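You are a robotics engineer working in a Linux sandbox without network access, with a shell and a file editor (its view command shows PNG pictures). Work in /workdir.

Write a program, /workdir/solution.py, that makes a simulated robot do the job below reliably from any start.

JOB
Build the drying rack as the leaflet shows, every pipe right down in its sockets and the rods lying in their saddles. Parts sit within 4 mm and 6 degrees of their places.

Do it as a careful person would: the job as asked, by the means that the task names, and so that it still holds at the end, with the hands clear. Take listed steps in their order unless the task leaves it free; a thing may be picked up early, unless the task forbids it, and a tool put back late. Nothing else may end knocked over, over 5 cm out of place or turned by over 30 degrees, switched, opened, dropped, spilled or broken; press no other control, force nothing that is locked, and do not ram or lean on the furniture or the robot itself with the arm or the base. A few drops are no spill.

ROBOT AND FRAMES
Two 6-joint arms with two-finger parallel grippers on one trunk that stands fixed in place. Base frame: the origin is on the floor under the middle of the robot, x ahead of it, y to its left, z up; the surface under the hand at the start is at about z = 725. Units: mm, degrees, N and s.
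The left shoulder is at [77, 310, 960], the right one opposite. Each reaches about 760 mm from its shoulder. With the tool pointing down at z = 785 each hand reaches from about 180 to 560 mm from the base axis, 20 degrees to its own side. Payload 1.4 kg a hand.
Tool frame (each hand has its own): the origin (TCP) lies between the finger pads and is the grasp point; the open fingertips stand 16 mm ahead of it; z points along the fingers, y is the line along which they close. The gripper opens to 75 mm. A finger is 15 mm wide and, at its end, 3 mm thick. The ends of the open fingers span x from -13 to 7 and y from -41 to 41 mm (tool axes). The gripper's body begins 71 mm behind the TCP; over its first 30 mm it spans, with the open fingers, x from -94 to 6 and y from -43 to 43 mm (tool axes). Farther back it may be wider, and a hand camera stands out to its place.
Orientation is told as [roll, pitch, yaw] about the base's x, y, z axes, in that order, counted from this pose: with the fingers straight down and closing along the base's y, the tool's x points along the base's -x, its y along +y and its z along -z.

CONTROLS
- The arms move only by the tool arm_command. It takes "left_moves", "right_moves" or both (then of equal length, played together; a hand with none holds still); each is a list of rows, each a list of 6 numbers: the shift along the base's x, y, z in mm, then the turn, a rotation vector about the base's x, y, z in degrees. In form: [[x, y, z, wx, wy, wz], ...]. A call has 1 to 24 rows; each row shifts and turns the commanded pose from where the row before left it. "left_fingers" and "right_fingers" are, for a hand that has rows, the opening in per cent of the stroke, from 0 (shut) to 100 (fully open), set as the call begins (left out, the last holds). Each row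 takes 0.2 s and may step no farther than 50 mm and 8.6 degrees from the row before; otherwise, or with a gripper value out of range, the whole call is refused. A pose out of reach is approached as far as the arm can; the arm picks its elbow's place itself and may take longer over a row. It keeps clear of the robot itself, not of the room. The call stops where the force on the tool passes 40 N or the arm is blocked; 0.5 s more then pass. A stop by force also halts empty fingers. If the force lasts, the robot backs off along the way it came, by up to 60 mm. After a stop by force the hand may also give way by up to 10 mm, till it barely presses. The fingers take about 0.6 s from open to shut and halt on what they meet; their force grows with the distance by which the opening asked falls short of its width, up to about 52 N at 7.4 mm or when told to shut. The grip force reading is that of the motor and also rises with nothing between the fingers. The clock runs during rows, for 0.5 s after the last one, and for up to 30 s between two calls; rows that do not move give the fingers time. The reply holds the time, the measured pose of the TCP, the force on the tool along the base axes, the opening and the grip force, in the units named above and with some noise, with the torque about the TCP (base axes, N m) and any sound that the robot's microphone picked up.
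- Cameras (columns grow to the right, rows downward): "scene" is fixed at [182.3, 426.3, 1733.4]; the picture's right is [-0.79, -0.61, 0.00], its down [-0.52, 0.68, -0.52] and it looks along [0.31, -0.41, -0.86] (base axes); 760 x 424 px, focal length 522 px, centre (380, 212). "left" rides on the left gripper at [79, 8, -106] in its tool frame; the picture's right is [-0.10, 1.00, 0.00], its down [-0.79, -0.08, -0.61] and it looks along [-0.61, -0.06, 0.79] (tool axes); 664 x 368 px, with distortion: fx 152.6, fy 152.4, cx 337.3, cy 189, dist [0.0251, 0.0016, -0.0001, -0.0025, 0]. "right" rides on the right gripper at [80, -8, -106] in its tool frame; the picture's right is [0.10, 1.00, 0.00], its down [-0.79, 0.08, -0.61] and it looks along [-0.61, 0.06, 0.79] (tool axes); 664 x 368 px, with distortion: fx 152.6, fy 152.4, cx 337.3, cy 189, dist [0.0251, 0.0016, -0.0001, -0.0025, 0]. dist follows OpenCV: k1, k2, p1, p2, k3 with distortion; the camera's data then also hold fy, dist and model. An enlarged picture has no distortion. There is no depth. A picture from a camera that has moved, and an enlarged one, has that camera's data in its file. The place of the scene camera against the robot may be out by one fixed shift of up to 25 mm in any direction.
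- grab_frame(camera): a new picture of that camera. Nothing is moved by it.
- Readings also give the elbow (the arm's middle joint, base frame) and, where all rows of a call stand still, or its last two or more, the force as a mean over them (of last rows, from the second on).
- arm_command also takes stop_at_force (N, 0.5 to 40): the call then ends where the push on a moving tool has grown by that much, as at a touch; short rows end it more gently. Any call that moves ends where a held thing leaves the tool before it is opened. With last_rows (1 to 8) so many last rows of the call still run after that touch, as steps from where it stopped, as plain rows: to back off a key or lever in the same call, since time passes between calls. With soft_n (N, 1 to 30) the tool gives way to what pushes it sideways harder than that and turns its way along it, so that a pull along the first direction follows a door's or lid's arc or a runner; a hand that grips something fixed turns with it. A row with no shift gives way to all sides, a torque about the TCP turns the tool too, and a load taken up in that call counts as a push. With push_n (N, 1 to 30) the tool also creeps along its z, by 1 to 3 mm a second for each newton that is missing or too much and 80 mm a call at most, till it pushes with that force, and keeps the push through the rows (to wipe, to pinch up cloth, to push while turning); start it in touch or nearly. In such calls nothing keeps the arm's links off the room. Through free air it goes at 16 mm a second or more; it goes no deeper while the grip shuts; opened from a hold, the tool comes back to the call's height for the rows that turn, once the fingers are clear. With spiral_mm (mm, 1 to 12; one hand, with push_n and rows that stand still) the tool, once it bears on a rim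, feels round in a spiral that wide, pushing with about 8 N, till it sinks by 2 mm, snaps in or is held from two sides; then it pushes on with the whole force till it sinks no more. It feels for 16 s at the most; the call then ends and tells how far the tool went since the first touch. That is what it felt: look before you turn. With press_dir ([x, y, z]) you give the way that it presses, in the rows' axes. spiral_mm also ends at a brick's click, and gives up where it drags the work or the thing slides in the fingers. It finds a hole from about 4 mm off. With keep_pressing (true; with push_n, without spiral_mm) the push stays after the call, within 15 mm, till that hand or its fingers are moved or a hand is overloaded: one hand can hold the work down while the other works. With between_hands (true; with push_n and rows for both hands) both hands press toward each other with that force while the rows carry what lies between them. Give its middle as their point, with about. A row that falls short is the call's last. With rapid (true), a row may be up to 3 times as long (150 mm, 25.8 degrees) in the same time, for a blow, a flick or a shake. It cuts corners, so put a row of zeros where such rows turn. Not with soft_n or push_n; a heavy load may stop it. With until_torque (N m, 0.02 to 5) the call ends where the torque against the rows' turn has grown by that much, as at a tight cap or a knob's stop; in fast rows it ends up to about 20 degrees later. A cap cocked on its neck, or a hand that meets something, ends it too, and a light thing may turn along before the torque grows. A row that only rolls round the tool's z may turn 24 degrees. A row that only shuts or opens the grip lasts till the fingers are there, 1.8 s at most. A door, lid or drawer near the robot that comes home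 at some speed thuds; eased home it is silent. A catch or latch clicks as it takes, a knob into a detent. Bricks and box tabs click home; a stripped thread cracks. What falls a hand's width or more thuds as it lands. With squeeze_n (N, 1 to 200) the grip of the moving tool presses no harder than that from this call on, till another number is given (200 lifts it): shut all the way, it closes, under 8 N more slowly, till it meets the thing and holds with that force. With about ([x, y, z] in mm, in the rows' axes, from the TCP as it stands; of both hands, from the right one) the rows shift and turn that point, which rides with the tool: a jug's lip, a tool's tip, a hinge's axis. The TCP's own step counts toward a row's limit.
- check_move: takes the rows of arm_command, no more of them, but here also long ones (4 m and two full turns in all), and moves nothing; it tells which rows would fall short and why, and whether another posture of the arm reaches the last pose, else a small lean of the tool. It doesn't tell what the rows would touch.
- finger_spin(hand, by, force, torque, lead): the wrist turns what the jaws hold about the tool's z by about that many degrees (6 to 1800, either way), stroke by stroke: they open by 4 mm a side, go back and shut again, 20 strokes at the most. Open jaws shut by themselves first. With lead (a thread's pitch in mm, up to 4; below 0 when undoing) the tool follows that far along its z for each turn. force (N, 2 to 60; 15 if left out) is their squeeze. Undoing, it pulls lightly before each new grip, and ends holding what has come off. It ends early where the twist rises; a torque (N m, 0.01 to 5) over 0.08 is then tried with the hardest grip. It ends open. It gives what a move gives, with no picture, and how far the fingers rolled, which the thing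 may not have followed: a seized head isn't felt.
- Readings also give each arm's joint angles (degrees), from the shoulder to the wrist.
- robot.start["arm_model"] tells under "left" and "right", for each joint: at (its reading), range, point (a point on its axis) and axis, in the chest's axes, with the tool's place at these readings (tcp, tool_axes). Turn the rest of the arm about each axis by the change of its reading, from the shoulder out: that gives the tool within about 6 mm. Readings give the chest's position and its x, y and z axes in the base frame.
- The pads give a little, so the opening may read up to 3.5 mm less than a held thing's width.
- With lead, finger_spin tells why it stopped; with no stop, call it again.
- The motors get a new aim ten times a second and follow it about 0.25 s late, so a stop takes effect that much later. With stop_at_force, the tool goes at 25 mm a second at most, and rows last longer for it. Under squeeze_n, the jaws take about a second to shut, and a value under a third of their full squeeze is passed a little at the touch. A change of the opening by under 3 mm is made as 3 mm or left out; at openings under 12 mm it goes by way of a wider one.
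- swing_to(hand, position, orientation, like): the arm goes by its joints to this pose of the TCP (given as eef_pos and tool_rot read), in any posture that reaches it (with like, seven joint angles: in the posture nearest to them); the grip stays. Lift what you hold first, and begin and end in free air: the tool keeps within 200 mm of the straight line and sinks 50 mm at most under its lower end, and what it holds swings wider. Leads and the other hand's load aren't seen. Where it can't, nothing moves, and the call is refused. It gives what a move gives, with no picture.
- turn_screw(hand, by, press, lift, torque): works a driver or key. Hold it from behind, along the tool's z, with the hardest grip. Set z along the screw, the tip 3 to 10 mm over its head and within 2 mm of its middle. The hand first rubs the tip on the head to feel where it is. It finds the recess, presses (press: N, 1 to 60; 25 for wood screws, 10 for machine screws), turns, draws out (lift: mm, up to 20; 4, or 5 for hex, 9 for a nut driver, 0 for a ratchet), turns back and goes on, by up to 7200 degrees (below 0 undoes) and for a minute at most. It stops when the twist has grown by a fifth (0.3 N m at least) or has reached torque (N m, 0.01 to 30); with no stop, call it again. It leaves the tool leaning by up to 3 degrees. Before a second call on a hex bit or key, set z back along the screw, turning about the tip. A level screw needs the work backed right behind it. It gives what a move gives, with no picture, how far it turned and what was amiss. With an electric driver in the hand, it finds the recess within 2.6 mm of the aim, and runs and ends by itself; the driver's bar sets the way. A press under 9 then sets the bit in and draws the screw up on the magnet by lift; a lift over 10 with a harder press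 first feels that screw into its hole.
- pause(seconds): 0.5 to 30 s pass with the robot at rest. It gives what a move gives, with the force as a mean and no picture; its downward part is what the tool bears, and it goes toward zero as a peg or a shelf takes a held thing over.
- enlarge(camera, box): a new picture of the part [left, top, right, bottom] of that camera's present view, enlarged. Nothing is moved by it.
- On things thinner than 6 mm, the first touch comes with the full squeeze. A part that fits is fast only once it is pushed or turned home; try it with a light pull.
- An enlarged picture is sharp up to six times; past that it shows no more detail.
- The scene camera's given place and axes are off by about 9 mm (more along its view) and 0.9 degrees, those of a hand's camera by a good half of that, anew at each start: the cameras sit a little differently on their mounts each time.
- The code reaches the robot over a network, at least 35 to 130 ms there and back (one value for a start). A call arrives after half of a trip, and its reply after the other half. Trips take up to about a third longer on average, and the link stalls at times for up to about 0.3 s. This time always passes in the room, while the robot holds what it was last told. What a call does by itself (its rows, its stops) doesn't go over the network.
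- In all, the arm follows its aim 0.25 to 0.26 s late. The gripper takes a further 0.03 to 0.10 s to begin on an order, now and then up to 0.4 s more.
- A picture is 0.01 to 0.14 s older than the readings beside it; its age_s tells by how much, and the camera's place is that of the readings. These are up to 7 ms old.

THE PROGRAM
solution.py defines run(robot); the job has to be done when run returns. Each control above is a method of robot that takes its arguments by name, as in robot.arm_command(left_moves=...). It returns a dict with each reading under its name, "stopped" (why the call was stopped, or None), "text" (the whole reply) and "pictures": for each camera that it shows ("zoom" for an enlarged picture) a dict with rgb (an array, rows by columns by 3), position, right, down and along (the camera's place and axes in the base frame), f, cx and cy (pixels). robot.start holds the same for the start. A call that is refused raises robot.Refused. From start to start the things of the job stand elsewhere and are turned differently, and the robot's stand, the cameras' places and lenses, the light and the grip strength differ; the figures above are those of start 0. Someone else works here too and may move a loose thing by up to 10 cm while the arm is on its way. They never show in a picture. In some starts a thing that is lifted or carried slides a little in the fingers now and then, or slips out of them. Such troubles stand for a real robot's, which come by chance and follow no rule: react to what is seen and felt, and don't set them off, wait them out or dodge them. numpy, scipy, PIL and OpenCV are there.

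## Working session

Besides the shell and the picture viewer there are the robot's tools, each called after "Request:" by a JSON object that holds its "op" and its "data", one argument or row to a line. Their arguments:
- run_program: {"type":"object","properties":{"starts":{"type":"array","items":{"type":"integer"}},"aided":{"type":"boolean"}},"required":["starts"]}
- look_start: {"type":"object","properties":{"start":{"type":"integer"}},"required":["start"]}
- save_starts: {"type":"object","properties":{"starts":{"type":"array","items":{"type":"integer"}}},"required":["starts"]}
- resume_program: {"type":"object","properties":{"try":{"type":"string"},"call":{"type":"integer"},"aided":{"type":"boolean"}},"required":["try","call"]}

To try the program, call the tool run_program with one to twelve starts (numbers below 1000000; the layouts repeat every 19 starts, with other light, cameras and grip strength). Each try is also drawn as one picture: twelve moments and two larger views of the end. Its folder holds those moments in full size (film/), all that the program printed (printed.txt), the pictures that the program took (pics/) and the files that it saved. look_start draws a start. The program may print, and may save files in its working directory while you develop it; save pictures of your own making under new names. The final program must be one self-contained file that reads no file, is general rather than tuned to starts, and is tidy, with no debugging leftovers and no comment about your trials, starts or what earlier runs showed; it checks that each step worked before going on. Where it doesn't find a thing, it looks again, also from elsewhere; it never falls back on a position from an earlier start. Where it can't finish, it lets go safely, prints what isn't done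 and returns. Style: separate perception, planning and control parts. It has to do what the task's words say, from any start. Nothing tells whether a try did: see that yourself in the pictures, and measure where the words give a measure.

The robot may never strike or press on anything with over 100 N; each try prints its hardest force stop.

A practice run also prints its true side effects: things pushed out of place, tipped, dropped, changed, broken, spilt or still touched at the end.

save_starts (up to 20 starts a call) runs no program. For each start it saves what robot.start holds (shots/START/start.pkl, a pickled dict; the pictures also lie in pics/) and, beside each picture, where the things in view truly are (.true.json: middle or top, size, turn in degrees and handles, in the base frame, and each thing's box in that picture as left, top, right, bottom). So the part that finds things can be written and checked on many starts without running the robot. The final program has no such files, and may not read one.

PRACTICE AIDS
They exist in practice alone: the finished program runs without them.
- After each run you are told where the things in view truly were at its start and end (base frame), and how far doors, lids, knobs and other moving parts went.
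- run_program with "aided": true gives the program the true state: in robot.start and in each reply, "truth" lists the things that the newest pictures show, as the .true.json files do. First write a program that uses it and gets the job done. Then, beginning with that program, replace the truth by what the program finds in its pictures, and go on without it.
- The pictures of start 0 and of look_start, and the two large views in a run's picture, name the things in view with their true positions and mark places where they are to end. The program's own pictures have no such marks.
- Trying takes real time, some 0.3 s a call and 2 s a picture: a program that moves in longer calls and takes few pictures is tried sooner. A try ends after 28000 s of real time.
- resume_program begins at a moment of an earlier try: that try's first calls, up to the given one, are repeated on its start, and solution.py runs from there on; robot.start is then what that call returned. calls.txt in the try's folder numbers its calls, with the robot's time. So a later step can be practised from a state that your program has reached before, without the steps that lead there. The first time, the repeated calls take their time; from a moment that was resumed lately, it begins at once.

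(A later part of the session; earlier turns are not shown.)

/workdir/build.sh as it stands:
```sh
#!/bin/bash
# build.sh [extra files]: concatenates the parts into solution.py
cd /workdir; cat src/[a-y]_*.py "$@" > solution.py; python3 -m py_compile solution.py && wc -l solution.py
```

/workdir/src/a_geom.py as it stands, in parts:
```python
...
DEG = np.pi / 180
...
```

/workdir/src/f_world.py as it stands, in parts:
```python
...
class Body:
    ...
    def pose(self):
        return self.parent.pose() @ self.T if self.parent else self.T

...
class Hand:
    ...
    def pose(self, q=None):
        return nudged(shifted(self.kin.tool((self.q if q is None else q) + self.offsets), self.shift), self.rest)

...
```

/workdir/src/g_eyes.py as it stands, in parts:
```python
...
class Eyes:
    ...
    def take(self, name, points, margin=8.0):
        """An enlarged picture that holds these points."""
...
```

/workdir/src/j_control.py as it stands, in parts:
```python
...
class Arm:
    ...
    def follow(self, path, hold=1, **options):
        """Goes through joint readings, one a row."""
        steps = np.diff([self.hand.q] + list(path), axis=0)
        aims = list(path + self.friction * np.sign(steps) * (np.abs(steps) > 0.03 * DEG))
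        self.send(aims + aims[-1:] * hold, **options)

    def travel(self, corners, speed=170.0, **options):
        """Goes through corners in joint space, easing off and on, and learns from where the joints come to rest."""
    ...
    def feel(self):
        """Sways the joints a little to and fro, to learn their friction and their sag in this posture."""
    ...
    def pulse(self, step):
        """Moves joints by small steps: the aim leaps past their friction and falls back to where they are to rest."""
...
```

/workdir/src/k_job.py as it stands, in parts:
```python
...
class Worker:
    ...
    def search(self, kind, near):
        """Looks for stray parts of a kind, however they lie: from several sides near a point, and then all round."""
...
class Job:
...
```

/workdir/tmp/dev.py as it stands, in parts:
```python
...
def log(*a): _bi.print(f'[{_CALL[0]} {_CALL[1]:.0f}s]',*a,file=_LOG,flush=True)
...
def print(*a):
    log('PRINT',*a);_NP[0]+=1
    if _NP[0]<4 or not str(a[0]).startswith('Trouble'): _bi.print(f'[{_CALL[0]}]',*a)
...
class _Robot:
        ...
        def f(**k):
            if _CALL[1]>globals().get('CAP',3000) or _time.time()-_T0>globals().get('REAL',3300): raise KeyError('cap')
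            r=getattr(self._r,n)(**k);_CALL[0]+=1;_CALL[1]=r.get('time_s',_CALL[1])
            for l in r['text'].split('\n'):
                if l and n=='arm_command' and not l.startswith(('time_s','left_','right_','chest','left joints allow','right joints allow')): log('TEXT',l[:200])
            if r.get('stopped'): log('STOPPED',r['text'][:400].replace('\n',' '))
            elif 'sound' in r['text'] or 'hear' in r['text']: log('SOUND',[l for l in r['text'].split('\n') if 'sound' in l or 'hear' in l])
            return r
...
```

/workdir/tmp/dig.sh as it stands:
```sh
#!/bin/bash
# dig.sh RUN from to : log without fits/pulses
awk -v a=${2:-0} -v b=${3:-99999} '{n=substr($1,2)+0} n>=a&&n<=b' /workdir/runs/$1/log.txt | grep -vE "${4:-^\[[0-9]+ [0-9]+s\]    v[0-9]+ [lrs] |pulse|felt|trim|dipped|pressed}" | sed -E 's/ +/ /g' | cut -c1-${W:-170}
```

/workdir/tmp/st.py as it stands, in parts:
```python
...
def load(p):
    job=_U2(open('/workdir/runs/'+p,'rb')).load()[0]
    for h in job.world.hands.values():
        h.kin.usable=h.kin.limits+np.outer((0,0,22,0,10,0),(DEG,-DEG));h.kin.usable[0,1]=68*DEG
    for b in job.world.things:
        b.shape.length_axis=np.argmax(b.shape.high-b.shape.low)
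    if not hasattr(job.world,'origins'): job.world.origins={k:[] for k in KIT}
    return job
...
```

```bash
cd /workdir/tmp; cat > t16.py <<'E'
import numpy as np,re,glob
rows=[];felt=[];pul=[]
for d in sorted(glob.glob('/workdir/runs/02[13]_*')):
    try: m=np.load(d+'/mot.npy')
    except Exception: continue
    Q={int(r[0]):np.degrees(r[8:14]) for r in m};mode=None;fq=None
    for l in open(d+'/log.txt'):
        g=re.match(r'\[(\d+) ',l)
        if not g: continue
        c=int(g[1])
        if 'INSERT' in l: mode='I'
        if 'PICK' in l: mode='P'
        if 'felt' in l and c in Q: f=np.array(re.findall(r'[\d.]+',l.split('felt')[1]),float);fq=Q[c];felt.append((fq[2],fq[3],*f))
        g=re.search(r'trim ([\d.]+) -> ([\d.]+) in (\d+)',l)
        if g and c in Q and mode=='I' and fq is not None: rows.append((Q[c][2],fq[2],float(g[1]),float(g[2]),int(g[3]),Q[c][3]))
        if 'pulse' in l and c in Q:
            a=np.array(re.findall(r'-?[\d.]+',l.split('pulse')[1])[:12],float);pul.append((Q[c][2],*np.abs(a[6:]-a[:6])))
rows,felt,pul=map(np.array,(rows,felt,pul));np.set_printoptions(precision=2,suppress=True)
for a,b in ((0,30),(30,35),(35,40),(40,45),(45,50),(50,60),(60,75),(75,95),(95,180)):
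    r=rows[(rows[:,1]>=a)&(rows[:,1]<b)];f=felt[(felt[:,0]>=a)&(felt[:,0]<b)];p=pul[(pul[:,0]>=a)&(pul[:,0]<b)]
    print(a,b,'n',len(r),'q3 at trim %.0f start %.1f end %.2f >2: %.2f tries %.1f'%(r[:,0].mean(),np.median(r[:,2]),np.median(r[:,3]),(r[:,3]>2).mean(),r[:,4].mean()) if len(r) else '','| felt',len(f),np.median(f[:,2:],0) if len(f) else '','| pulse err90',np.percentile(p[:,1:],90,axis=0) if len(p) else '')
E
python3 t16.py
```

```text
0 30 n 40 q3 at trim 37 start 3.8 end 2.90 >2: 0.60 tries 6.6 | felt 18 [0.35 1.6  0.64 1.14 0.73 0.63] | pulse err90 [0.1  1.85 3.15 1.46 0.5  0.2 ]
30 35 n 30 q3 at trim 45 start 3.7 end 2.10 >2: 0.50 tries 6.4 | felt 22 [0.36 1.74 0.97 0.86 0.74 0.62] | pulse err90 [0.07 0.84 1.44 1.35 0.27 0.16]
35 40 n 59 q3 at trim 48 start 2.8 end 1.00 >2: 0.15 tries 5.2 | felt 37 [0.37 1.67 0.87 0.91 0.71 0.62] | pulse err90 [0.11 0.86 1.3  0.78 0.21 0.2 ]
40 45 n 67 q3 at trim 52 start 3.5 end 1.10 >2: 0.37 tries 5.4 | felt 57 [0.35 1.67 0.91 0.87 0.68 0.6 ] | pulse err90 [0.1  0.8  1.16 0.91 0.19 0.15]
45 50 n 65 q3 at trim 55 start 3.4 end 0.90 >2: 0.20 tries 4.6 | felt 83 [0.37 1.7  0.98 0.87 0.7  0.62] | pulse err90 [0.11 0.72 0.85 0.68 0.18 0.16]
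50 60 n 96 q3 at trim 61 start 3.4 end 0.90 >2: 0.14 tries 4.6 | felt 130 [0.36 1.66 0.85 0.79 0.68 0.6 ] | pulse err90 [0.11 0.42 0.54 0.6  0.17 0.19]
60 75 n 33 q3 at trim 72 start 2.9 end 0.80 >2: 0.12 tries 4.2 | felt 70 [0.38 1.57 0.94 0.7  0.69 0.64] | pulse err90 [0.11 0.42 0.34 0.4  0.19 0.16]
75 95 n 33 q3 at trim 89 start 2.4 end 0.80 >2: 0.09 tries 3.3 | felt 86 [0.36 1.48 0.94 0.76 0.69 0.6 ] | pulse err90 [0.14 0.3  0.2  0.27 0.2  0.21]
95 180 n 33 q3 at trim 110 start 3.2 end 0.80 >2: 0.00 tries 3.0 | felt 208 [0.38 1.25 0.85 0.73 0.71 0.61] | pulse err90 [0.16 0.42 0.14 0.28 0.2  0.18]
```

```bash
cd /workdir; cp -r src bak/src9 2>/dev/null; cat tmp/ed.py; cat > tmp/p1.py <<'E'
CAP=700;REAL=500
def _exact_send(self, aims, opening=None, **options):
    sag=self.sent-self.aim;self.aim=self.sent
    try: _old_send(self,np.array(aims)+sag,opening,**options)
    finally: self.sent=self.aim;self.aim=self.sent-sag
_old_send=Arm.send
def _run(robot):
    job=Job(robot);arm=job.arms['left'];h=arm.hand;arm.sent=arm.aim.copy()
    def test(tag):
        rng=np.random.default_rng(1)
        for q3,q2,q4 in ((60,35,55),(45,42,62),(36,46,66)):
            q=np.array([-15,q2,q3,q4,85,0])*DEG;qa=q+np.array([0,3,-9,6,0,0])*DEG*0+np.array([0,-3,0,0,0,0])*DEG
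            arm.travel([h.q,qa]);arm.feel();arm.follow(np.linspace(h.q,q,5)[1:],hold=2);e0=(h.q-q)/DEG;E=[]
            for k in range(8):
                step=np.array([0,1,1,1,0,0])*rng.choice([-.4,-.2,0,.2,.4],6)*DEG
                if not step.any(): step[1]=.3*DEG
                q0=h.q.copy();arm.pulse(step);E.append((h.q-q0-step)/DEG)
            print(tag,q3,'z',round(h.pose()[2,3]),'sag',np.array2string((arm.sent-arm.aim)/DEG,precision=2) if tag!='old' else '','fr',np.array2string(arm.friction[1:4]/DEG,precision=2),'follow',np.array2string(e0[1:4],precision=2),'rms',np.array2string(np.sqrt((np.array(E)**2).mean(0))[1:4],precision=2))
    Arm.send=_exact_send;test('exact')
    arm.travel([h.q,np.array([-15,25,80,60,85,0])*DEG]);r=arm.reply
    r=robot.swing_to(hand='left',position=r['left_eef_pos'],orientation=r['left_tool_rot']);sag=arm.sent-arm.aim;arm.sent=h.q.copy();arm.aim=arm.sent-sag
    print('swing',(np.array(r['left_eef_pos'])-arm.reply['left_eef_pos']),r['text'][:150]);arm.take(r)
    test('sync')
    Arm.send=_old_send;test('old')
E
./build.sh tmp/dev.py tmp/p1.py
```

```text
import os; os.chdir('/workdir')
def sub(f,a,b):
    s=open(f).read(); assert s.count(a)==1,(f,s.count(a),a); open(f,'w').write(s.replace(a,b))
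def cut(f,a,b,new):
    s=open(f).read(); i=s.index(a); j=s.index(b,i); open(f,'w').write(s[:i]+new+s[j:])
2435 solution.py
```

Request:
{"op": "run_program", "data": {
  "starts": [1,2]
}}

```text
start 1: the program ran to its end; ended at 176 s after 110 calls; force stops 0; side effects: none; picture: runs/024_start1/film.png
truly, at the start (base frame, mm): drying rack base middle [507.0, 4.0, 745.0], turned -89.0 degrees; long pipe middle [449.0, 260.0, 794.0], turned -95.0 degrees; long pipe middle [445.0, 204.0, 794.0], turned -95.0 degrees; long pipe middle [509.0, 255.0, 794.0], turned -95.0 degrees; long pipe middle [504.0, 200.0, 794.0], turned -95.0 degrees; tee rail middle [337.0, 331.0, 750.0], turned -94.0 degrees; drying rod middle [381.0, -207.0, 748.0], turned 0.0 degrees; tee rail middle [329.0, 476.0, 750.0], turned -107.0 degrees; drying rod middle [381.0, -247.0, 748.0], turned 0.0 degrees; short pipe middle [330.0, 270.0, 779.0], turned -95.0 degrees; short pipe middle [325.0, 214.0, 779.0], turned -95.0 degrees; short pipe middle [389.0, 265.0, 779.0], turned -95.0 degrees; short pipe middle [385.0, 209.0, 779.0], turned -95.0 degrees; elbow rail middle [496.0, -502.0, 750.0], turned -85.0 degrees; drying rod middle [381.0, -287.0, 748.0], turned 0.0 degrees; elbow rail middle [465.0, -406.0, 750.0], turned -105.0 degrees
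truly, at the end (base frame, mm): drying rack base middle [507.0, 4.0, 745.0], turned -89.0 degrees; long pipe middle [449.0, 260.0, 794.0], turned -95.0 degrees; long pipe middle [445.0, 204.0, 794.0], turned -95.0 degrees; long pipe middle [509.0, 255.0, 794.0], turned -95.0 degrees; long pipe middle [504.0, 200.0, 794.0], turned -95.0 degrees; tee rail middle [337.0, 331.0, 750.0], turned -94.0 degrees; drying rod middle [381.0, -207.0, 748.0], turned 0.0 degrees; tee rail middle [329.0, 476.0, 750.0], turned -107.0 degrees; drying rod middle [381.0, -247.0, 748.0], turned 0.0 degrees; short pipe middle [330.0, 270.0, 779.0], turned -95.0 degrees; short pipe middle [325.0, 214.0, 779.0], turned -95.0 degrees; short pipe middle [389.0, 265.0, 779.0], turned -95.0 degrees; short pipe middle [385.0, 209.0, 779.0], turned -95.0 degrees; elbow rail middle [496.0, -502.0, 750.0], turned -85.0 degrees; drying rod middle [381.0, -287.0, 748.0], turned 0.0 degrees; elbow rail middle [465.0, -406.0, 750.0], turned -105.0 degrees
[12] exact 60 z 982 sag [ 0.05  0.03 -0.76  0.26  0.01 -0.  ] fr [1.42 1.15 1.04] follow [ 0.52  0.01 -0.14] rms [0.17 0.38 0.15]
[24] exact 45 z 1004 sag [ 0.05 -0.25 -0.71  0.08 -0.   -0.09] fr [1.58 0.74 0.97] follow [ 0.04  0.3  -0.31] rms [0.41 0.54 0.22]
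[36] exact 36 z 1043 sag [ 0.05 -0.47 -0.08 -0.35  0.09 -0.17] fr [1.9  0.93 1.36] follow [ 0.26  0.54 -0.77] rms [0.82 0.67 0.47]
[38] swing [ 0.1  0.2 -0.3] time_s: 61.9
left_eef_pos: [456.7, 392.5, 958.5]
left_tool_rot: [-4.9, -17.1, 14.8]
left_force: [1.2, -0.1, 0.0]
left_torque: [0.01, -0.01, -0.01]
lef
[50] sync 60 z 977 sag [-0.   -0.3   0.09 -0.01 -0.1   0.02] fr [1.3  0.87 0.96] follow [-0.23  0.31  0.43] rms [0.15 0.27 0.11]
[62] sync 45 z 998 sag [ 0.04 -0.14 -0.78 -0.1   0.    0.01] fr [1.53 0.9  0.83] follow [ 0.03  0.97 -0.29] rms [0.22 0.72 0.2 ]
[74] sync 36 z 1023 sag [ 0.04 -0.68  0.16 -0.65 -0.09  0.  ] fr [1.35 1.04 0.89] follow [-0.52  0.79 -0.56] rms [0.25 1.06 0.46]
[86] old 60 z 977 sag  fr [1.42 0.93 0.83] follow [ 0.15  0.18 -0.1 ] rms [0.2  0.47 0.15]
[98] old 45 z 993 sag  fr [1.12 0.6  0.58] follow [-0.11 -0.38  0.4 ] rms [0.21 0.4  0.21]
[110] old 36 z 978 sag  fr [1.77 1.44 1.33] follow [ 0.79 -1.29  1.  ] rms [0.49 1.27 0.4 ]

start 2: the program ran to its end; ended at 171 s after 110 calls; force stops 0; side effects: none; picture: runs/024_start2/film.png
truly, at the start (base frame, mm): drying rack base middle [471.0, 25.0, 745.0], turned -3.0 degrees; long pipe middle [521.0, 297.0, 794.0], turned -73.0 degrees; long pipe middle [537.0, 243.0, 794.0], turned -73.0 degrees; long pipe middle [578.0, 315.0, 794.0], turned -73.0 degrees; long pipe middle [595.0, 261.0, 794.0], turned -73.0 degrees; tee rail middle [440.0, 412.0, 750.0], turned -86.0 degrees; drying rod middle [474.0, -141.0, 748.0], turned 3.0 degrees; tee rail middle [434.0, 533.0, 750.0], turned -123.0 degrees; drying rod middle [476.0, -181.0, 748.0], turned 3.0 degrees; short pipe middle [406.0, 261.0, 779.0], turned -73.0 degrees; short pipe middle [423.0, 208.0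, 779.0], turned -73.0 degrees; short pipe middle [464.0, 279.0, 779.0], turned -73.0 degrees; short pipe middle [480.0, 225.0, 779.0], turned -73.0 degrees; elbow rail middle [438.0, -325.0, 750.0], turned -93.0 degrees; drying rod middle [478.0, -221.0, 748.0], turned 3.0 degrees; elbow rail middle [528.0, -407.0, 750.0], turned -95.0 degrees
truly, at the end (base frame, mm): drying rack base middle [471.0, 25.0, 745.0], turned -3.0 degrees; long pipe middle [521.0, 297.0, 794.0], turned -73.0 degrees; long pipe middle [537.0, 243.0, 794.0], turned -73.0 degrees; long pipe middle [578.0, 315.0, 794.0], turned -73.0 degrees; long pipe middle [595.0, 261.0, 794.0], turned -73.0 degrees; tee rail middle [440.0, 412.0, 750.0], turned -86.0 degrees; drying rod middle [474.0, -141.0, 748.0], turned 3.0 degrees; tee rail middle [434.0, 533.0, 750.0], turned -123.0 degrees; drying rod middle [476.0, -181.0, 748.0], turned 3.0 degrees; short pipe middle [406.0, 261.0, 779.0], turned -73.0 degrees; short pipe middle [423.0, 208.0, 779.0], turned -73.0 degrees; short pipe middle [464.0, 279.0, 779.0], turned -73.0 degrees; short pipe middle [480.0, 225.0, 779.0], turned -73.0 degrees; elbow rail middle [438.0, -325.0, 750.0], turned -93.0 degrees; drying rod middle [478.0, -221.0, 748.0], turned 3.0 degrees; elbow rail middle [528.0, -407.0, 750.0], turned -95.0 degrees
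[12] exact 60 z 978 sag [-0.08  0.34 -0.19  0.35 -0.22 -0.19] fr [1.58 1.01 1.14] follow [ 0.87 -0.53  0.29] rms [0.37 0.53 0.26]
[24] exact 45 z 994 sag [ 0.06  0.17 -0.54  0.35 -0.02  0.05] fr [1.86 1.36 1.44] follow [ 0.37  0.95 -0.74] rms [0.48 0.58 0.3 ]
[36] exact 36 z 987 sag [ 0.01 -0.1  -0.58  0.06 -0.02 -0.03] fr [1.61 1.04 1.2 ] follow [ 0.01  1.63 -0.83] rms [0.14 0.92 0.28]
[38] swing [-0.3  0.1 -0.8] time_s: 59.9
left_eef_pos: [455.7, 390.9, 953.6]
left_tool_rot: [-4.9, -15.8, 14.8]
left_force: [-0.4, 0.6, 0.6]
left_torque: [0.02, -0.01, -0.01]
lef
[50] sync 60 z 981 sag [-0.06 -0.22 -0.12 -0.14 -0.07  0.03] fr [1.51 0.9  1.07] follow [-0.03  0.23 -0.38] rms [0.21 0.29 0.17]
[62] sync 45 z 992 sag [ 0.   -0.51  0.31 -0.55 -0.03 -0.  ] fr [1.72 1.19 1.27] follow [ 0.06  1.33 -1.07] rms [0.33 0.6  0.17]
[74] sync 36 z 1017 sag [-0.02 -0.15 -0.7  -0.14 -0.11 -0.18] fr [1.79 0.95 1.39] follow [-0.64  1.15 -0.01] rms [0.49 1.16 0.35]
[86] old 60 z 979 sag  fr [1.53 1.22 1.03] follow [ 0.13  0.22 -0.15] rms [0.27 0.45 0.08]
[98] old 45 z 986 sag  fr [1.33 0.6  0.84] follow [0.64 0.21 0.24] rms [0.16 0.44 0.19]
[110] old 36 z 1004 sag  fr [1.7  1.26 1.25] follow [-0.63  1.86 -0.83] rms [0.61 1.03 0.25]
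```

```bash
cd /workdir; F='felt|dipped|pulse|pressed| base |SEATED'; W=130 tmp/dig.sh 023_start225 151 172 "$F" | head -24; echo; W=130 tmp/dig.sh 023_start225 211 232 "$F" | head -24;  echo; W=130 tmp/dig.sh 023_start225 244 278 "$F" | grep -v "short\|rod\|?"| head -30; echo; W=130 tmp/dig.sh 023_start225 367 392 "$F" | head -24; grep "out of reach" runs/023_*/log.txt | grep TEXT | cut -c1-260
```

```text
[151 275s] v44 l f416 long pipe#16 s0.89 w0.79 n153 sh0.81 z0.5 d[-0. 0.1 1.1 -0.1 -0. 0. ]
[151 275s] PICK left long pipe#15 [673.9 269.6 794.5] lean 40 grip [13.4 -0. 20.5] 
[156 286s] v45 l f361 long pipe#15 s0.72 w0.51 n137 sh0.86 z0.9 d[-0.8 0.7 -0.5 -0.1 0.1 0. ]
[158 287s] v46 l f296 long pipe#15 s0.16 w0.15 n142 sh0.90 z2.9 d[-0.5 2.4 -0.1 0.2 0.1 -0.1]
[158 287s] v46 l f296 long pipe#15? s0.37 w0.21 n147 sh0.96 z3.8 d[ 1. 7.2 2.6 -3.6 -1. -0. ]
[164 300s] trim 23.3 -> 21.5 in 5
[165 302s] FORGET long pipe#15 [678.4 261.8 798. ]
[165 302s] PRINT Trouble: the long pipe is not where it should be.
[165 302s] RECOVER Lost('the long pipe is not where it should be') File "solution.py", line 2200, in fetch self.worker.pick(self.a
[168 307s] SEARCH long pipe [678.4 261.8 725. ]
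[170 309s] v47 l f219 block s0.37 w0.37 n21 sh0.62 z0.2 d[-0. 0.1 0.2 0. -0. 0. ]
[170 309s] v47 l f219 rod#8 s0.31 w0.23 n24 sh0.18 z0.3 d[-0.5 -0.3 0.1 0. 0. 0. ]
[170 309s] v47 l f219 short pipe#17 s0.05 w0.00 n50 sh0.88 z0.1 d[-0.1 0.1 0.1 0. 0. -0. ]
[170 309s] v47 l f219 short pipe#17? s0.85 w0.77 n52 sh0.90 z1.0 d[ 5.9 -5.5 -1.1 -0.4 -0.2 0. ]
[170 309s] v47 l f219 short pipe#18 s0.06 w0.05 n49 sh0.84 z0.4 d[ 0.1 -0.2 -0.4 0. -0. 0. ]
[170 309s] v47 l f219 short pipe#18? s0.82 w0.68 n51 sh0.88 z0.8 d[ 4. -5.2 -1.3 -0. -0.2 0. ]
[170 309s] v47 l f219 short pipe#19 s0.03 w0.03 n49 sh0.84 z0.2 d[ 0.1 -0.1 -0.1 -0. -0. -0. ]
[170 309s] v47 l f219 short pipe#19? s0.75 w0.70 n51 sh0.88 z0.8 d[ 5.9 -3.3 -0.2 -0.2 -0.1 0. ]
[170 309s] v47 l f219 short pipe#20 s0.60 w0.54 n52 sh0.91 z4.4 d[ 3.1 -2.3 -0.9 0.1 -0.3 -0.3]
[170 309s] v47 l f219 short pipe#20? s0.88 w0.82 n52 sh0.91 z0.5 d[ 3.5 -2.9 -0.3 -0. -0.1 0. ]
[170 309s] v47 l f219 tee rail#24 s0.63 w0.60 n76 sh0.44 z0.8 d[ 0.8 0.2 -0.2 0.1 0. -0.1]
[170 309s] CONFIRM? long pipe#15 [675.5 271.3 796.9] [-0. 0. 1.]
[172 315s] v48 l f400 long pipe#15 s0.83 w0.79 n82 sh0.91 z0.5 d[ 1.8 -0. -1.6 -0.1 1.8 -0. ]
[172 315s] v48 NEW long pipe#15 s0.83 w0.79 [677.2 271.3 795.3]

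[211 374s] v57 l f390 long pipe#15 s0.74 w0.54 n158 sh0.81 z0.7 d[-0.3 -0.4 0.8 -0. 0.2 0. ]
[211 374s] PICK right tee rail#23 [355.8 164.3 747. ] lean 31 grip [-3. -0. 8.] 
[219 399s] v58 r f241 tee rail#23 s0.14 w0.10 n264 sh0.89 z3.4 d[ 6.5 -0.1 0.8 0.1 -0.1 0.5]
[219 399s] v58 r f241 tee rail#23? s0.21 w0.20 n222 sh0.66 z3.8 d[ 26.4 -21.5 -0. 0.7 -0.4 -2.7]
[219 399s] FORGET tee rail#23 [355.8 164.3 747. ]
[219 399s] PRINT Trouble: the tee rail is not where it should be.
[219 399s] RECOVER Lost('the tee rail is not where it should be') File "solution.py", line 2200, in fetch self.worker.pick(self.ar
[221 403s] SEARCH tee rail [355.8 164.3 725. ]
[225 415s] v59 l f280 block s0.15 w0.15 n20 sh0.59 z0.2 d[ 0.1 -0.1 -0. 0. -0. -0. ]
[225 415s] v59 l f280 rod#8 s0.57 w0.06 n95 sh0.69 z3.2 d[ 7.3 8.5 -10.6 0.1 -1. -1.4]
[225 415s] v59 l f280 rod#8? s0.68 w0.30 n93 sh0.67 z1.9 d[-3.6 14. -5.8 0.1 -1.2 -1.2]
[225 415s] v59 l f280 short pipe#17 s0.78 w0.72 n52 sh0.90 z0.9 d[ 0. -0.7 0.5 -0. 0.1 -0. ]
[225 415s] v59 l f280 short pipe#18 s0.80 w0.72 n52 sh0.90 z0.9 d[-0.4 -0.8 1.1 -0.2 0.2 -0. ]
[225 415s] v59 l f280 short pipe#19 s0.83 w0.61 n33 sh0.57 z0.4 d[-0.2 -0.2 0.3 0.1 0. -0. ]
[225 415s] v59 l f280 short pipe#20 s0.76 w0.71 n44 sh0.76 z0.5 d[-0.5 -0.5 0.5 -0. 0.1 -0. ]
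[225 415s] v59 l f280 tee rail#24 s0.71 w0.66 n163 sh1.00 z0.8 d[ 0.2 0.4 -0.9 0.1 0. 0. ]
[225 415s] CONFIRM? tee rail#23 [379.9 101.7 748.7] [-0.2 -1. 0. ]
[227 425s] v60 l f283 tee rail#23 s0.78 w0.77 n155 sh1.00 z0.2 d[ 0.3 -0.4 -1. 0.5 0.6 0.1]
[227 425s] v60 NEW tee rail#23 s0.78 w0.77 [380.2 101.3 747.7]
[229 429s] v61 l f287 tee rail#23 s0.76 w0.72 n169 sh1.00 z0.9 d[-0.2 0.6 -0.2 0.1 0.4 -0.1]
[229 429s] CONFIRMED True [379.9 101.6 747.9] [-0.2 -1. 0. ] [-0. 0. 1.]
[229 429s] PICK right tee rail#23 [379.9 101.6 747.9] lean 30 grip [-3. -0. 1.] 

[244 461s] v64 r f252 tee rail#23 s0.51 w0.44 n170 sh0.64 z1.4 d[ 0.3 1.2 1.1 0.3 0.2 -0.1]
[244 461s] picked w 20.0 [-4.8 -0. -0.8]
[244 461s] INSERT right tee rail [-120. 0. 137.] [565. -54. 862.]
[248 470s] v65 r f228 long pipe#16 s0.68 w0.68 n24 sh0.22 z1.1 d[ 0.2 1.1 0.2 -0.1 0. -0. ]
[248 470s] v65 r f228 tee rail#23 s0.58 w0.51 n155 sh0.64 z0.5 d[ 0.1 -0.1 -0.1 0. 0. -0.1]
[249 470s] v66 s f2181 long pipe#14 s0.83 w0.58 n102 sh0.67 z1.0 d[-0.2 -1.2 0.4 0.2 -0. -0. ]
[249 470s] v66 s f2181 long pipe#16 s0.88 w0.80 n115 sh0.73 z0.9 d[-0.2 -0.9 0. 0.2 -0.1 0. ]
[249 470s] v66 s f2181 tee rail#23 s0.58 w0.54 n401 sh0.85 z3.0 d[-0.1 0.4 -4.3 0.5 0.1 -0.3]
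[251 473s] v67 r f230 long pipe#16 s0.68 w0.68 n23 sh0.19 z0.4 d[ 0. -0.3 0. -0.1 0. 0. ]
[251 473s] v67 r f230 tee rail#23 s0.45 w0.36 n156 sh0.64 z1.4 d[-0. -0.1 -0.1 0. -0.2 0. ]
[259 485s] trim 4.0 -> 6.4 in 7
[260 485s] v68 r f220 long pipe#16 s0.92 w0.89 n29 sh0.27 z0.4 d[-0.2 -0.2 0.2 0. -0. -0. ]
[260 485s] v68 r f220 tee rail#23 s0.60 w0.57 n159 sh0.65 z0.4 d[ 0.1 -0. 0. 0. -0. -0. ]
[267 495s] trim 6.0 -> 4.6 in 7
[267 495s] EASEUP 15
[272 501s] TEXT right hand out of reach, approached as far as the arm can: row 1 (row 1: the arm can't take that pose from this po
[272 501s] PRINT Trouble: a pose was out of reach.
[272 501s] RECOVER Stopped('a pose was out of reach') File "solution.py", line 2114, in insert arm.feel() ~~~~~~~~^^ File "solutio
[277 514s] v69 l f301 block s0.34 w0.34 n22 sh0.65 z0.6 d[ 0.3 -0.2 -0.5 -0. 0. -0.1]
[277 514s] v69 l f301 elbow rail#10 s0.28 w0.27 n96 sh0.92 z0.3 d[0. 0.3 0.2 0. 0.1 0. ]
[278 514s] v70 l f359 long pipe#14 s0.81 w0.68 n56 sh0.82 z0.8 d[ 0.3 0.4 -0.1 -0. 0. 0. ]
[278 514s] v70 l f359 long pipe#16 s0.88 w0.84 n56 sh0.80 z0.7 d[ 0.1 0.1 0.2 -0.1 0.1 0. ]
[278 514s] v70 l f359 long pipe#13 s0.80 w0.79 n56 sh0.82 z0.3 d[ 0. 0.1 -0.1 -0.1 -0. -0. ]
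[278 514s] v70 l f359 long pipe#15 s0.88 w0.84 n66 sh0.81 z0.3 d[-0.2 0. 0.1 -0. -0. -0. ]
[278 514s] SETDOWN

[367 662s] v87 l f263 tee rail#24 s0.67 w0.63 n323 sh0.98 z0.7 d[ 0.1 0.5 -0.8 -0.1 -0.1 0.1]
[367 662s] PICK left rod#8 [ 443.2 -122.6 740.9] lean 31 grip [-3. -0. 8.] 
[371 672s] v88 l f245 rod#8 s0.85 w0.43 n165 sh0.78 z2.0 d[ 2.4 -3.7 -1.1 -0. 1. -0.6]
[371 672s] v88 l f245 rod#8? s0.90 w0.52 n170 sh0.73 z1.2 d[-10.1 -3.8 1. -0. 0.4 -0.5]
[373 674s] v89 l f233 rod#8 s0.89 w0.38 n175 sh0.76 z1.5 d[-2. -0.9 -0. 0.1 -0.3 -0. ]
[373 674s] v89 l f233 rod#8? s0.90 w0.43 n179 sh0.75 z0.7 d[-7.3 -1.1 -0.1 0. -0.5 -0. ]
[379 683s] trim 5.6 -> 11.4 in 5
[380 684s] FORGET rod#8 [ 431.5 -137.6 742.2]
[380 684s] PRINT Trouble: the rod is not where it should be.
[380 684s] RECOVER Lost('the rod is not where it should be') File "solution.py", line 2200, in fetch self.worker.pick(self.arms[mo
[383 689s] SEARCH rod [ 431.5 -137.6 725. ]
[388 706s] v90 r f274 rod#9 s0.69 w0.43 n136 sh1.00 z1.6 d[-0.5 4.1 2.1 0. 0.3 0.1]
[388 706s] v90 r f274 rod#9? s0.69 w0.41 n136 sh1.00 z0.4 d[ 0.6 3.9 0.2 0. -0.1 0.3]
[388 706s] v90 r f274 elbow rail#10 s0.58 w0.48 n98 sh1.00 z0.3 d[ 0.4 0.1 -0.5 0.1 -0. -0. ]
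[388 706s] v90 r f274 elbow rail#10? s0.58 w0.48 n98 sh1.00 z0.2 d[ 0.5 0. -0.7 0.1 0. -0.1]
[388 706s] v90 r f274 rod#11 s0.55 w0.41 n106 sh0.80 z2.1 d[ 0.4 1.5 -0.2 -0. 0.2 -0.2]
[388 706s] v90 r f274 rod#11? s0.64 w0.49 n104 sh0.78 z0.3 d[ 0.7 2.5 -0.5 0. 0.1 0.1]
[388 706s] v90 r f274 rod#21 s0.60 w0.28 n135 sh1.00 z1.8 d[ 0.3 0.3 -1. 0.1 -0.7 -0.7]
[388 706s] v90 r f274 rod#21? s0.64 w0.32 n135 sh1.00 z0.4 d[ 0.2 0.1 0.3 -0. -0.3 -1.1]
[388 706s] v90 r f274 elbow rail#22 s0.54 w0.46 n100 sh0.93 z0.4 d[-0.4 0.1 0.2 -0. 0.3 0. ]
[388 706s] v90 r f274 elbow rail#22? s0.55 w0.47 n100 sh0.93 z0.3 d[-0.6 0.2 0.2 0.2 0.3 -0. ]
[388 706s] CONFIRM? rod#8 [ 440.4 -103.2 735.8] [-1. -0. -0.1]
[390 713s] v91 r f233 rod#8 s0.65 w0.27 n134 sh1.00 z1.5 d[ 10.1 3.6 -15.8 0. -2.5 -0.1]
[390 713s] v91 NEW rod#8 s0.65 w0.27 [450.5 -99.5 720. ]
runs/023_start198/log.txt:[686 1173s] TEXT left hand out of reach, approached as far as the arm can: row 4 (row 4: joint 4 at its end (1 is at the shoulder); short by 4.0 mm and 0.0 degrees)
runs/023_start225/log.txt:[272 501s] TEXT right hand out of reach, approached as far as the arm can: row 1 (row 1: the arm can't take that pose from this posture; short by 20.0 mm and 3.0 degrees)
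```

```bash
cd /workdir; F='felt|dipped|pulse|pressed| base |SEATED| rod| pipe|tee|block|RECOVER'; grep -n "SURVEYED" runs/023_start209/log.txt | cut -c1-900; W=130 tmp/dig.sh 023_start209 0 700 "$F" | grep "elbow\|PRINT" | head -70
```

```text
220:[60 164s] SURVEYED [('base', 16, 532, -55, 725), ('block', 2, 560, 184, 725), ('long pipe#9', 7, 590, 154, 794), ('long pipe#10', 7, 591, 211, 795), ('long pipe#11', 5, 649, 154, 795), ('long pipe#12', 6, 651, 210, 795), ('short pipe#13', 9, 469, 158, 780), ('short pipe#14', 9, 471, 214, 780), ('short pipe#15', 8, 529, 157, 780), ('short pipe#16', 8, 531, 213, 780), ('tee rail#17', 9, 526, 313, 747), ('rod#18', 10, 495, -259, 750), ('rod#19', 11, 496, -299, 750), ('tee rail#21', 6, 542, 436, 746), ('rod#22', 9, 498, -339, 749), ('rod#23', 9, 499, -379, 749), ('elbow rail#20', 5, 443, -451, 747)] ends -528.7646308989326 740.9682390353624
[4 0s] v4 NEW elbow rail#20 s0.45 w0.27 [ 267.1 -544.7 747.1]
[24 66s] v14 r f284 elbow rail#20 s0.03 w0.00 n95 sh1.00 z0.4 d[-0.5 1. 0.1 0. 0. -0.1]
[24 66s] v14 r f284 elbow rail#20? s0.18 w0.13 n109 sh1.00 z2.8 d[18.8 9.9 -1.5 -0.2 0. -7.1]
[26 73s] v15 r f296 elbow rail#20 s0.11 w0.10 n107 sh1.00 z1.0 d[ 1.5 0. -0.7 -0.1 -0.3 0.1]
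[26 73s] v15 r f296 elbow rail#20? s0.29 w0.18 n120 sh1.00 z1.8 d[13.6 1. -0.5 -0. -0.1 -4.8]
[26 73s] FORGET elbow rail#20 [ 276. -547.7 747. ]
[46 136s] v23 NEW elbow rail#20 s0.62 w0.52 [ 443.3 -451.4 746.8]
[48 139s] v24 r f283 elbow rail#20 s0.63 w0.54 n112 sh1.00 z0.6 d[ 0.1 -0.1 0.4 -0.1 -0.3 0. ]
[50 143s] v25 r f307 elbow rail#20 s0.61 w0.49 n101 sh0.71 z1.5 d[ 0.9 0.3 -0.6 -0. 0. 0.2]
[58 160s] v28 r f294 elbow rail#20 s0.44 w0.44 n116 sh1.00 z0.6 d[-0.2 0.1 0.6 -0.1 -0. 0. ]
[58 160s] v28 r f294 elbow rail#20? s0.47 w0.47 n116 sh1.00 z0.4 d[-0. -0.2 1. -0.2 -0.3 0.2]
[60 164s] v29 r f304 elbow rail#20 s0.57 w0.46 n121 sh0.73 z1.3 d[ 0. 0.4 -0.5 -0. -0.1 -0. ]
[60 164s] v29 r f304 elbow rail#20? s0.59 w0.48 n121 sh0.73 z0.3 d[-0.1 0.6 -0.4 -0.3 -0. -0.1]
[60 164s] SEARCH elbow rail [532.3 -54.7 725. ]
[62 170s] v30 r f228 elbow rail#20 s0.28 w0.26 n42 sh0.35 z0.2 d[-0.1 0. 0.1 0. -0. -0. ]
[62 170s] v30 r f228 elbow rail#20? s0.29 w0.15 n40 sh0.33 z0.6 d[-0.2 -2.2 1.1 0.2 -0.1 1.8]
[63 170s] v31 s f860 elbow rail#20 s0.25 w0.25 n12 sh0.10 z0.0 d[ 0. -0. -0. 0. 0. 0.]
[76 239s] v36 r f279 elbow rail#20 s0.41 w0.41 n27 sh0.23 z0.2 d[-0. 0. 0.2 -0. -0. -0. ]
[76 239s] v36 r f279 elbow rail#20? s0.42 w0.34 n24 sh0.21 z0.3 d[ 1.5 -2.1 0.3 0. -0. -0. ]
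[82 268s] v38 r f256 elbow rail#20 s0.69 w0.53 n69 sh0.53 z0.6 d[-0.2 -0.2 0.1 -0.1 -0. -0.1]
[82 268s] CONFIRM? elbow rail#24 [ 552.3 -556.2 750.7] [-0.9 -0.4 0. ]
[82 268s] FORGET elbow rail#24 [ 552.3 -556.2 750.7]
[84 277s] v39 r f258 elbow rail#20 s0.61 w0.53 n101 sh0.89 z0.8 d[-0.2 -0.2 0.3 -0.1 -0. 0.1]
[92 315s] v42 r f246 elbow rail#20 s0.71 w0.59 n100 sh0.81 z0.9 d[-0.3 0.4 0.3 0. 0. -0. ]
[94 324s] v43 r f288 elbow rail#20 s0.44 w0.40 n116 sh1.00 z0.7 d[-0.4 0.1 0.6 -0.1 -0. 0. ]
[94 324s] v43 r f288 elbow rail#20? s0.46 w0.43 n116 sh1.00 z0.5 d[-0.5 -0.1 1. -0.3 -0.3 0.1]
[525 1005s] PICK right elbow rail#20 [ 443.9 -451. 747.5] lean 11 grip [-3. -0. 8.] 
[531 1023s] v141 r f262 elbow rail#20 s0.04 w0.03 n211 sh1.00 z0.6 d[-0.4 -0.7 0.2 -0. -0. 0. ]
[531 1023s] v141 r f262 elbow rail#20? s0.15 w0.05 n114 sh0.59 z3.6 d[ 10.5 -29.5 1.7 0. -0.1 -3.7]
[531 1023s] FORGET elbow rail#20 [ 443.9 -451. 747.5]
[531 1023s] PRINT Trouble: the elbow rail is not where it should be.
[533 1027s] SEARCH elbow rail [ 443.9 -451. 725. ]
[535 1029s] CONFIRM? elbow rail#20 [ 406.6 -503.7 751.2] [1. 0. 0.]
[537 1038s] v143 r f298 elbow rail#20 s0.54 w0.51 n111 sh1.00 z0.5 d[-0.1 -2.8 -1.6 0.2 0. 0.4]
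[537 1038s] v143 NEW elbow rail#20 s0.54 w0.51 [ 406.6 -506.4 749.6]
[539 1042s] v144 r f314 elbow rail#20 s0.48 w0.39 n147 sh1.00 z1.2 d[-2.8 0.2 0.1 0. 0.4 -0.1]
[541 1044s] v145 r f316 elbow rail#20 s0.48 w0.37 n150 sh1.00 z0.8 d[-1.5 -0.5 1. -0.2 0.3 -0. ]
[541 1044s] FORGET elbow rail#20 [ 406.8 -506. 749.6]
[541 1044s] CONFIRM? elbow rail#20 [ 552.1 -556.8 750.7] [-0.9 -0.4 -0. ]
[541 1044s] FORGET elbow rail#20 [ 552.1 -556.8 750.7]
[542 1044s] CONFIRM? elbow rail#20 [ 384.4 -485.8 964.7] [ 0.2 -1. -0.2]
[544 1056s] v147 r f303 elbow rail#20 s0.27 w0.16 n129 sh1.00 z1.7 d[-7.2 -1.6 1. 1.6 -0.4 1.8]
[546 1061s] v148 r f291 elbow rail#20 s0.11 w0.07 n95 sh1.00 z0.8 d[ 1.2 -0.3 2.4 -2. -0.7 1.5]
[546 1061s] FORGET elbow rail#20 [ 384.4 -485.8 964.7]
[562 1147s] CONFIRM? elbow rail#20 [ 399.9 -476.6 757.4] [ 1. -0.1 0. ]
[564 1158s] v157 r f303 elbow rail#20 s0.40 w0.32 n121 sh1.00 z2.9 d[ 4.7 -25.6 -5.8 0.4 2.2 5.2]
[566 1162s] v158 r f286 elbow rail#20 s0.66 w0.60 n106 sh1.00 z3.1 d[ 6.2 -27.8 -8. 0.4 0.3 6.5]
[566 1162s] v158 NEW elbow rail#20 s0.66 w0.60 [ 406.1 -504.5 749.4]
[568 1168s] v159 r f316 elbow rail#20 s0.44 w0.31 n146 sh1.00 z1.0 d[-1.3 -0.2 1.1 -0. 0.6 0. ]
[568 1168s] FORGET elbow rail#20 [ 405.4 -503.5 748.6]
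[575 1194s] CONFIRM? elbow rail#20 [279.4 396.9 748.5] [-0. 1. -0.]
[577 1202s] v163 l f267 elbow rail#20 s0.22 w0.09 n123 sh1.00 z1.0 d[-3.2 -3.9 12.8 0. -0.3 0.8]
[579 1206s] v164 l f307 elbow rail#20 s0.20 w0.08 n186 sh1.00 z2.7 d[ 5. -1.2 18.5 -0. 4.1 -1.1]
[579 1206s] FORGET elbow rail#20 [279.4 396.9 748.5]
[579 1206s] CONFIRM? elbow rail#20 [271.7 82.9 736.5] [-0. -1. 0.]
[581 1212s] v165 l f292 elbow rail#20 s0.16 w0.15 n163 sh1.00 z2.6 d[ 0. 2.1 13.8 -4.6 0.4 6.8]
[584 1219s] v166 l f270 elbow rail#20 s0.32 w0.28 n130 sh1.00 z2.6 d[ 9.6 -17.1 -29.6 1.1 -2.7 0.3]
[584 1219s] FORGET elbow rail#20 [271.7 82.9 736.5]
[590 1235s] SEARCH elbow rail [531.5 -53.5 725. ]
[596 1265s] CONFIRM? elbow rail#20 [ 406.4 -497. 751.9] [-1. 0. 0.]
[598 1277s] v173 r f284 elbow rail#20 s0.36 w0.35 n120 sh1.00 z1.0 d[-1.7 -6.8 -0.4 0.1 -0.5 1.3]
[600 1281s] v174 r f286 elbow rail#20 s0.64 w0.57 n118 sh1.00 z0.9 d[-0.6 -7. -3.1 0.7 -1.8 1.6]
[600 1281s] v174 NEW elbow rail#20 s0.64 w0.57 [ 405.9 -504. 748.8]
[602 1285s] v175 r f296 elbow rail#20 s0.37 w0.24 n136 sh1.00 z0.7 d[-0.9 0.1 0.4 -0.3 0.4 -0.1]
[602 1285s] FORGET elbow rail#20 [ 406.1 -503.8 748.7]
[619 1372s] CONFIRM? elbow rail#20 [ 552.7 -554.2 750.9] [-0.9 -0.4 0. ]
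[621 1381s] v182 r f294 elbow rail#20 s0.37 w0.27 n131 sh1.00 z0.9 d[-3.2 0.3 4.6 -1.2 -1.3 1.5]
[623 1382s] v183 r f294 elbow rail#20 s0.36 w0.31 n128 sh1.00 z0.6 d[-0.2 -2.7 0.8 -0.6 -0.2 -0.1]
[623 1382s] FORGET elbow rail#20 [ 552.7 -554.2 750.9]
[640 1449s] PRINT Trouble: no elbow rail can be found and reached.
```

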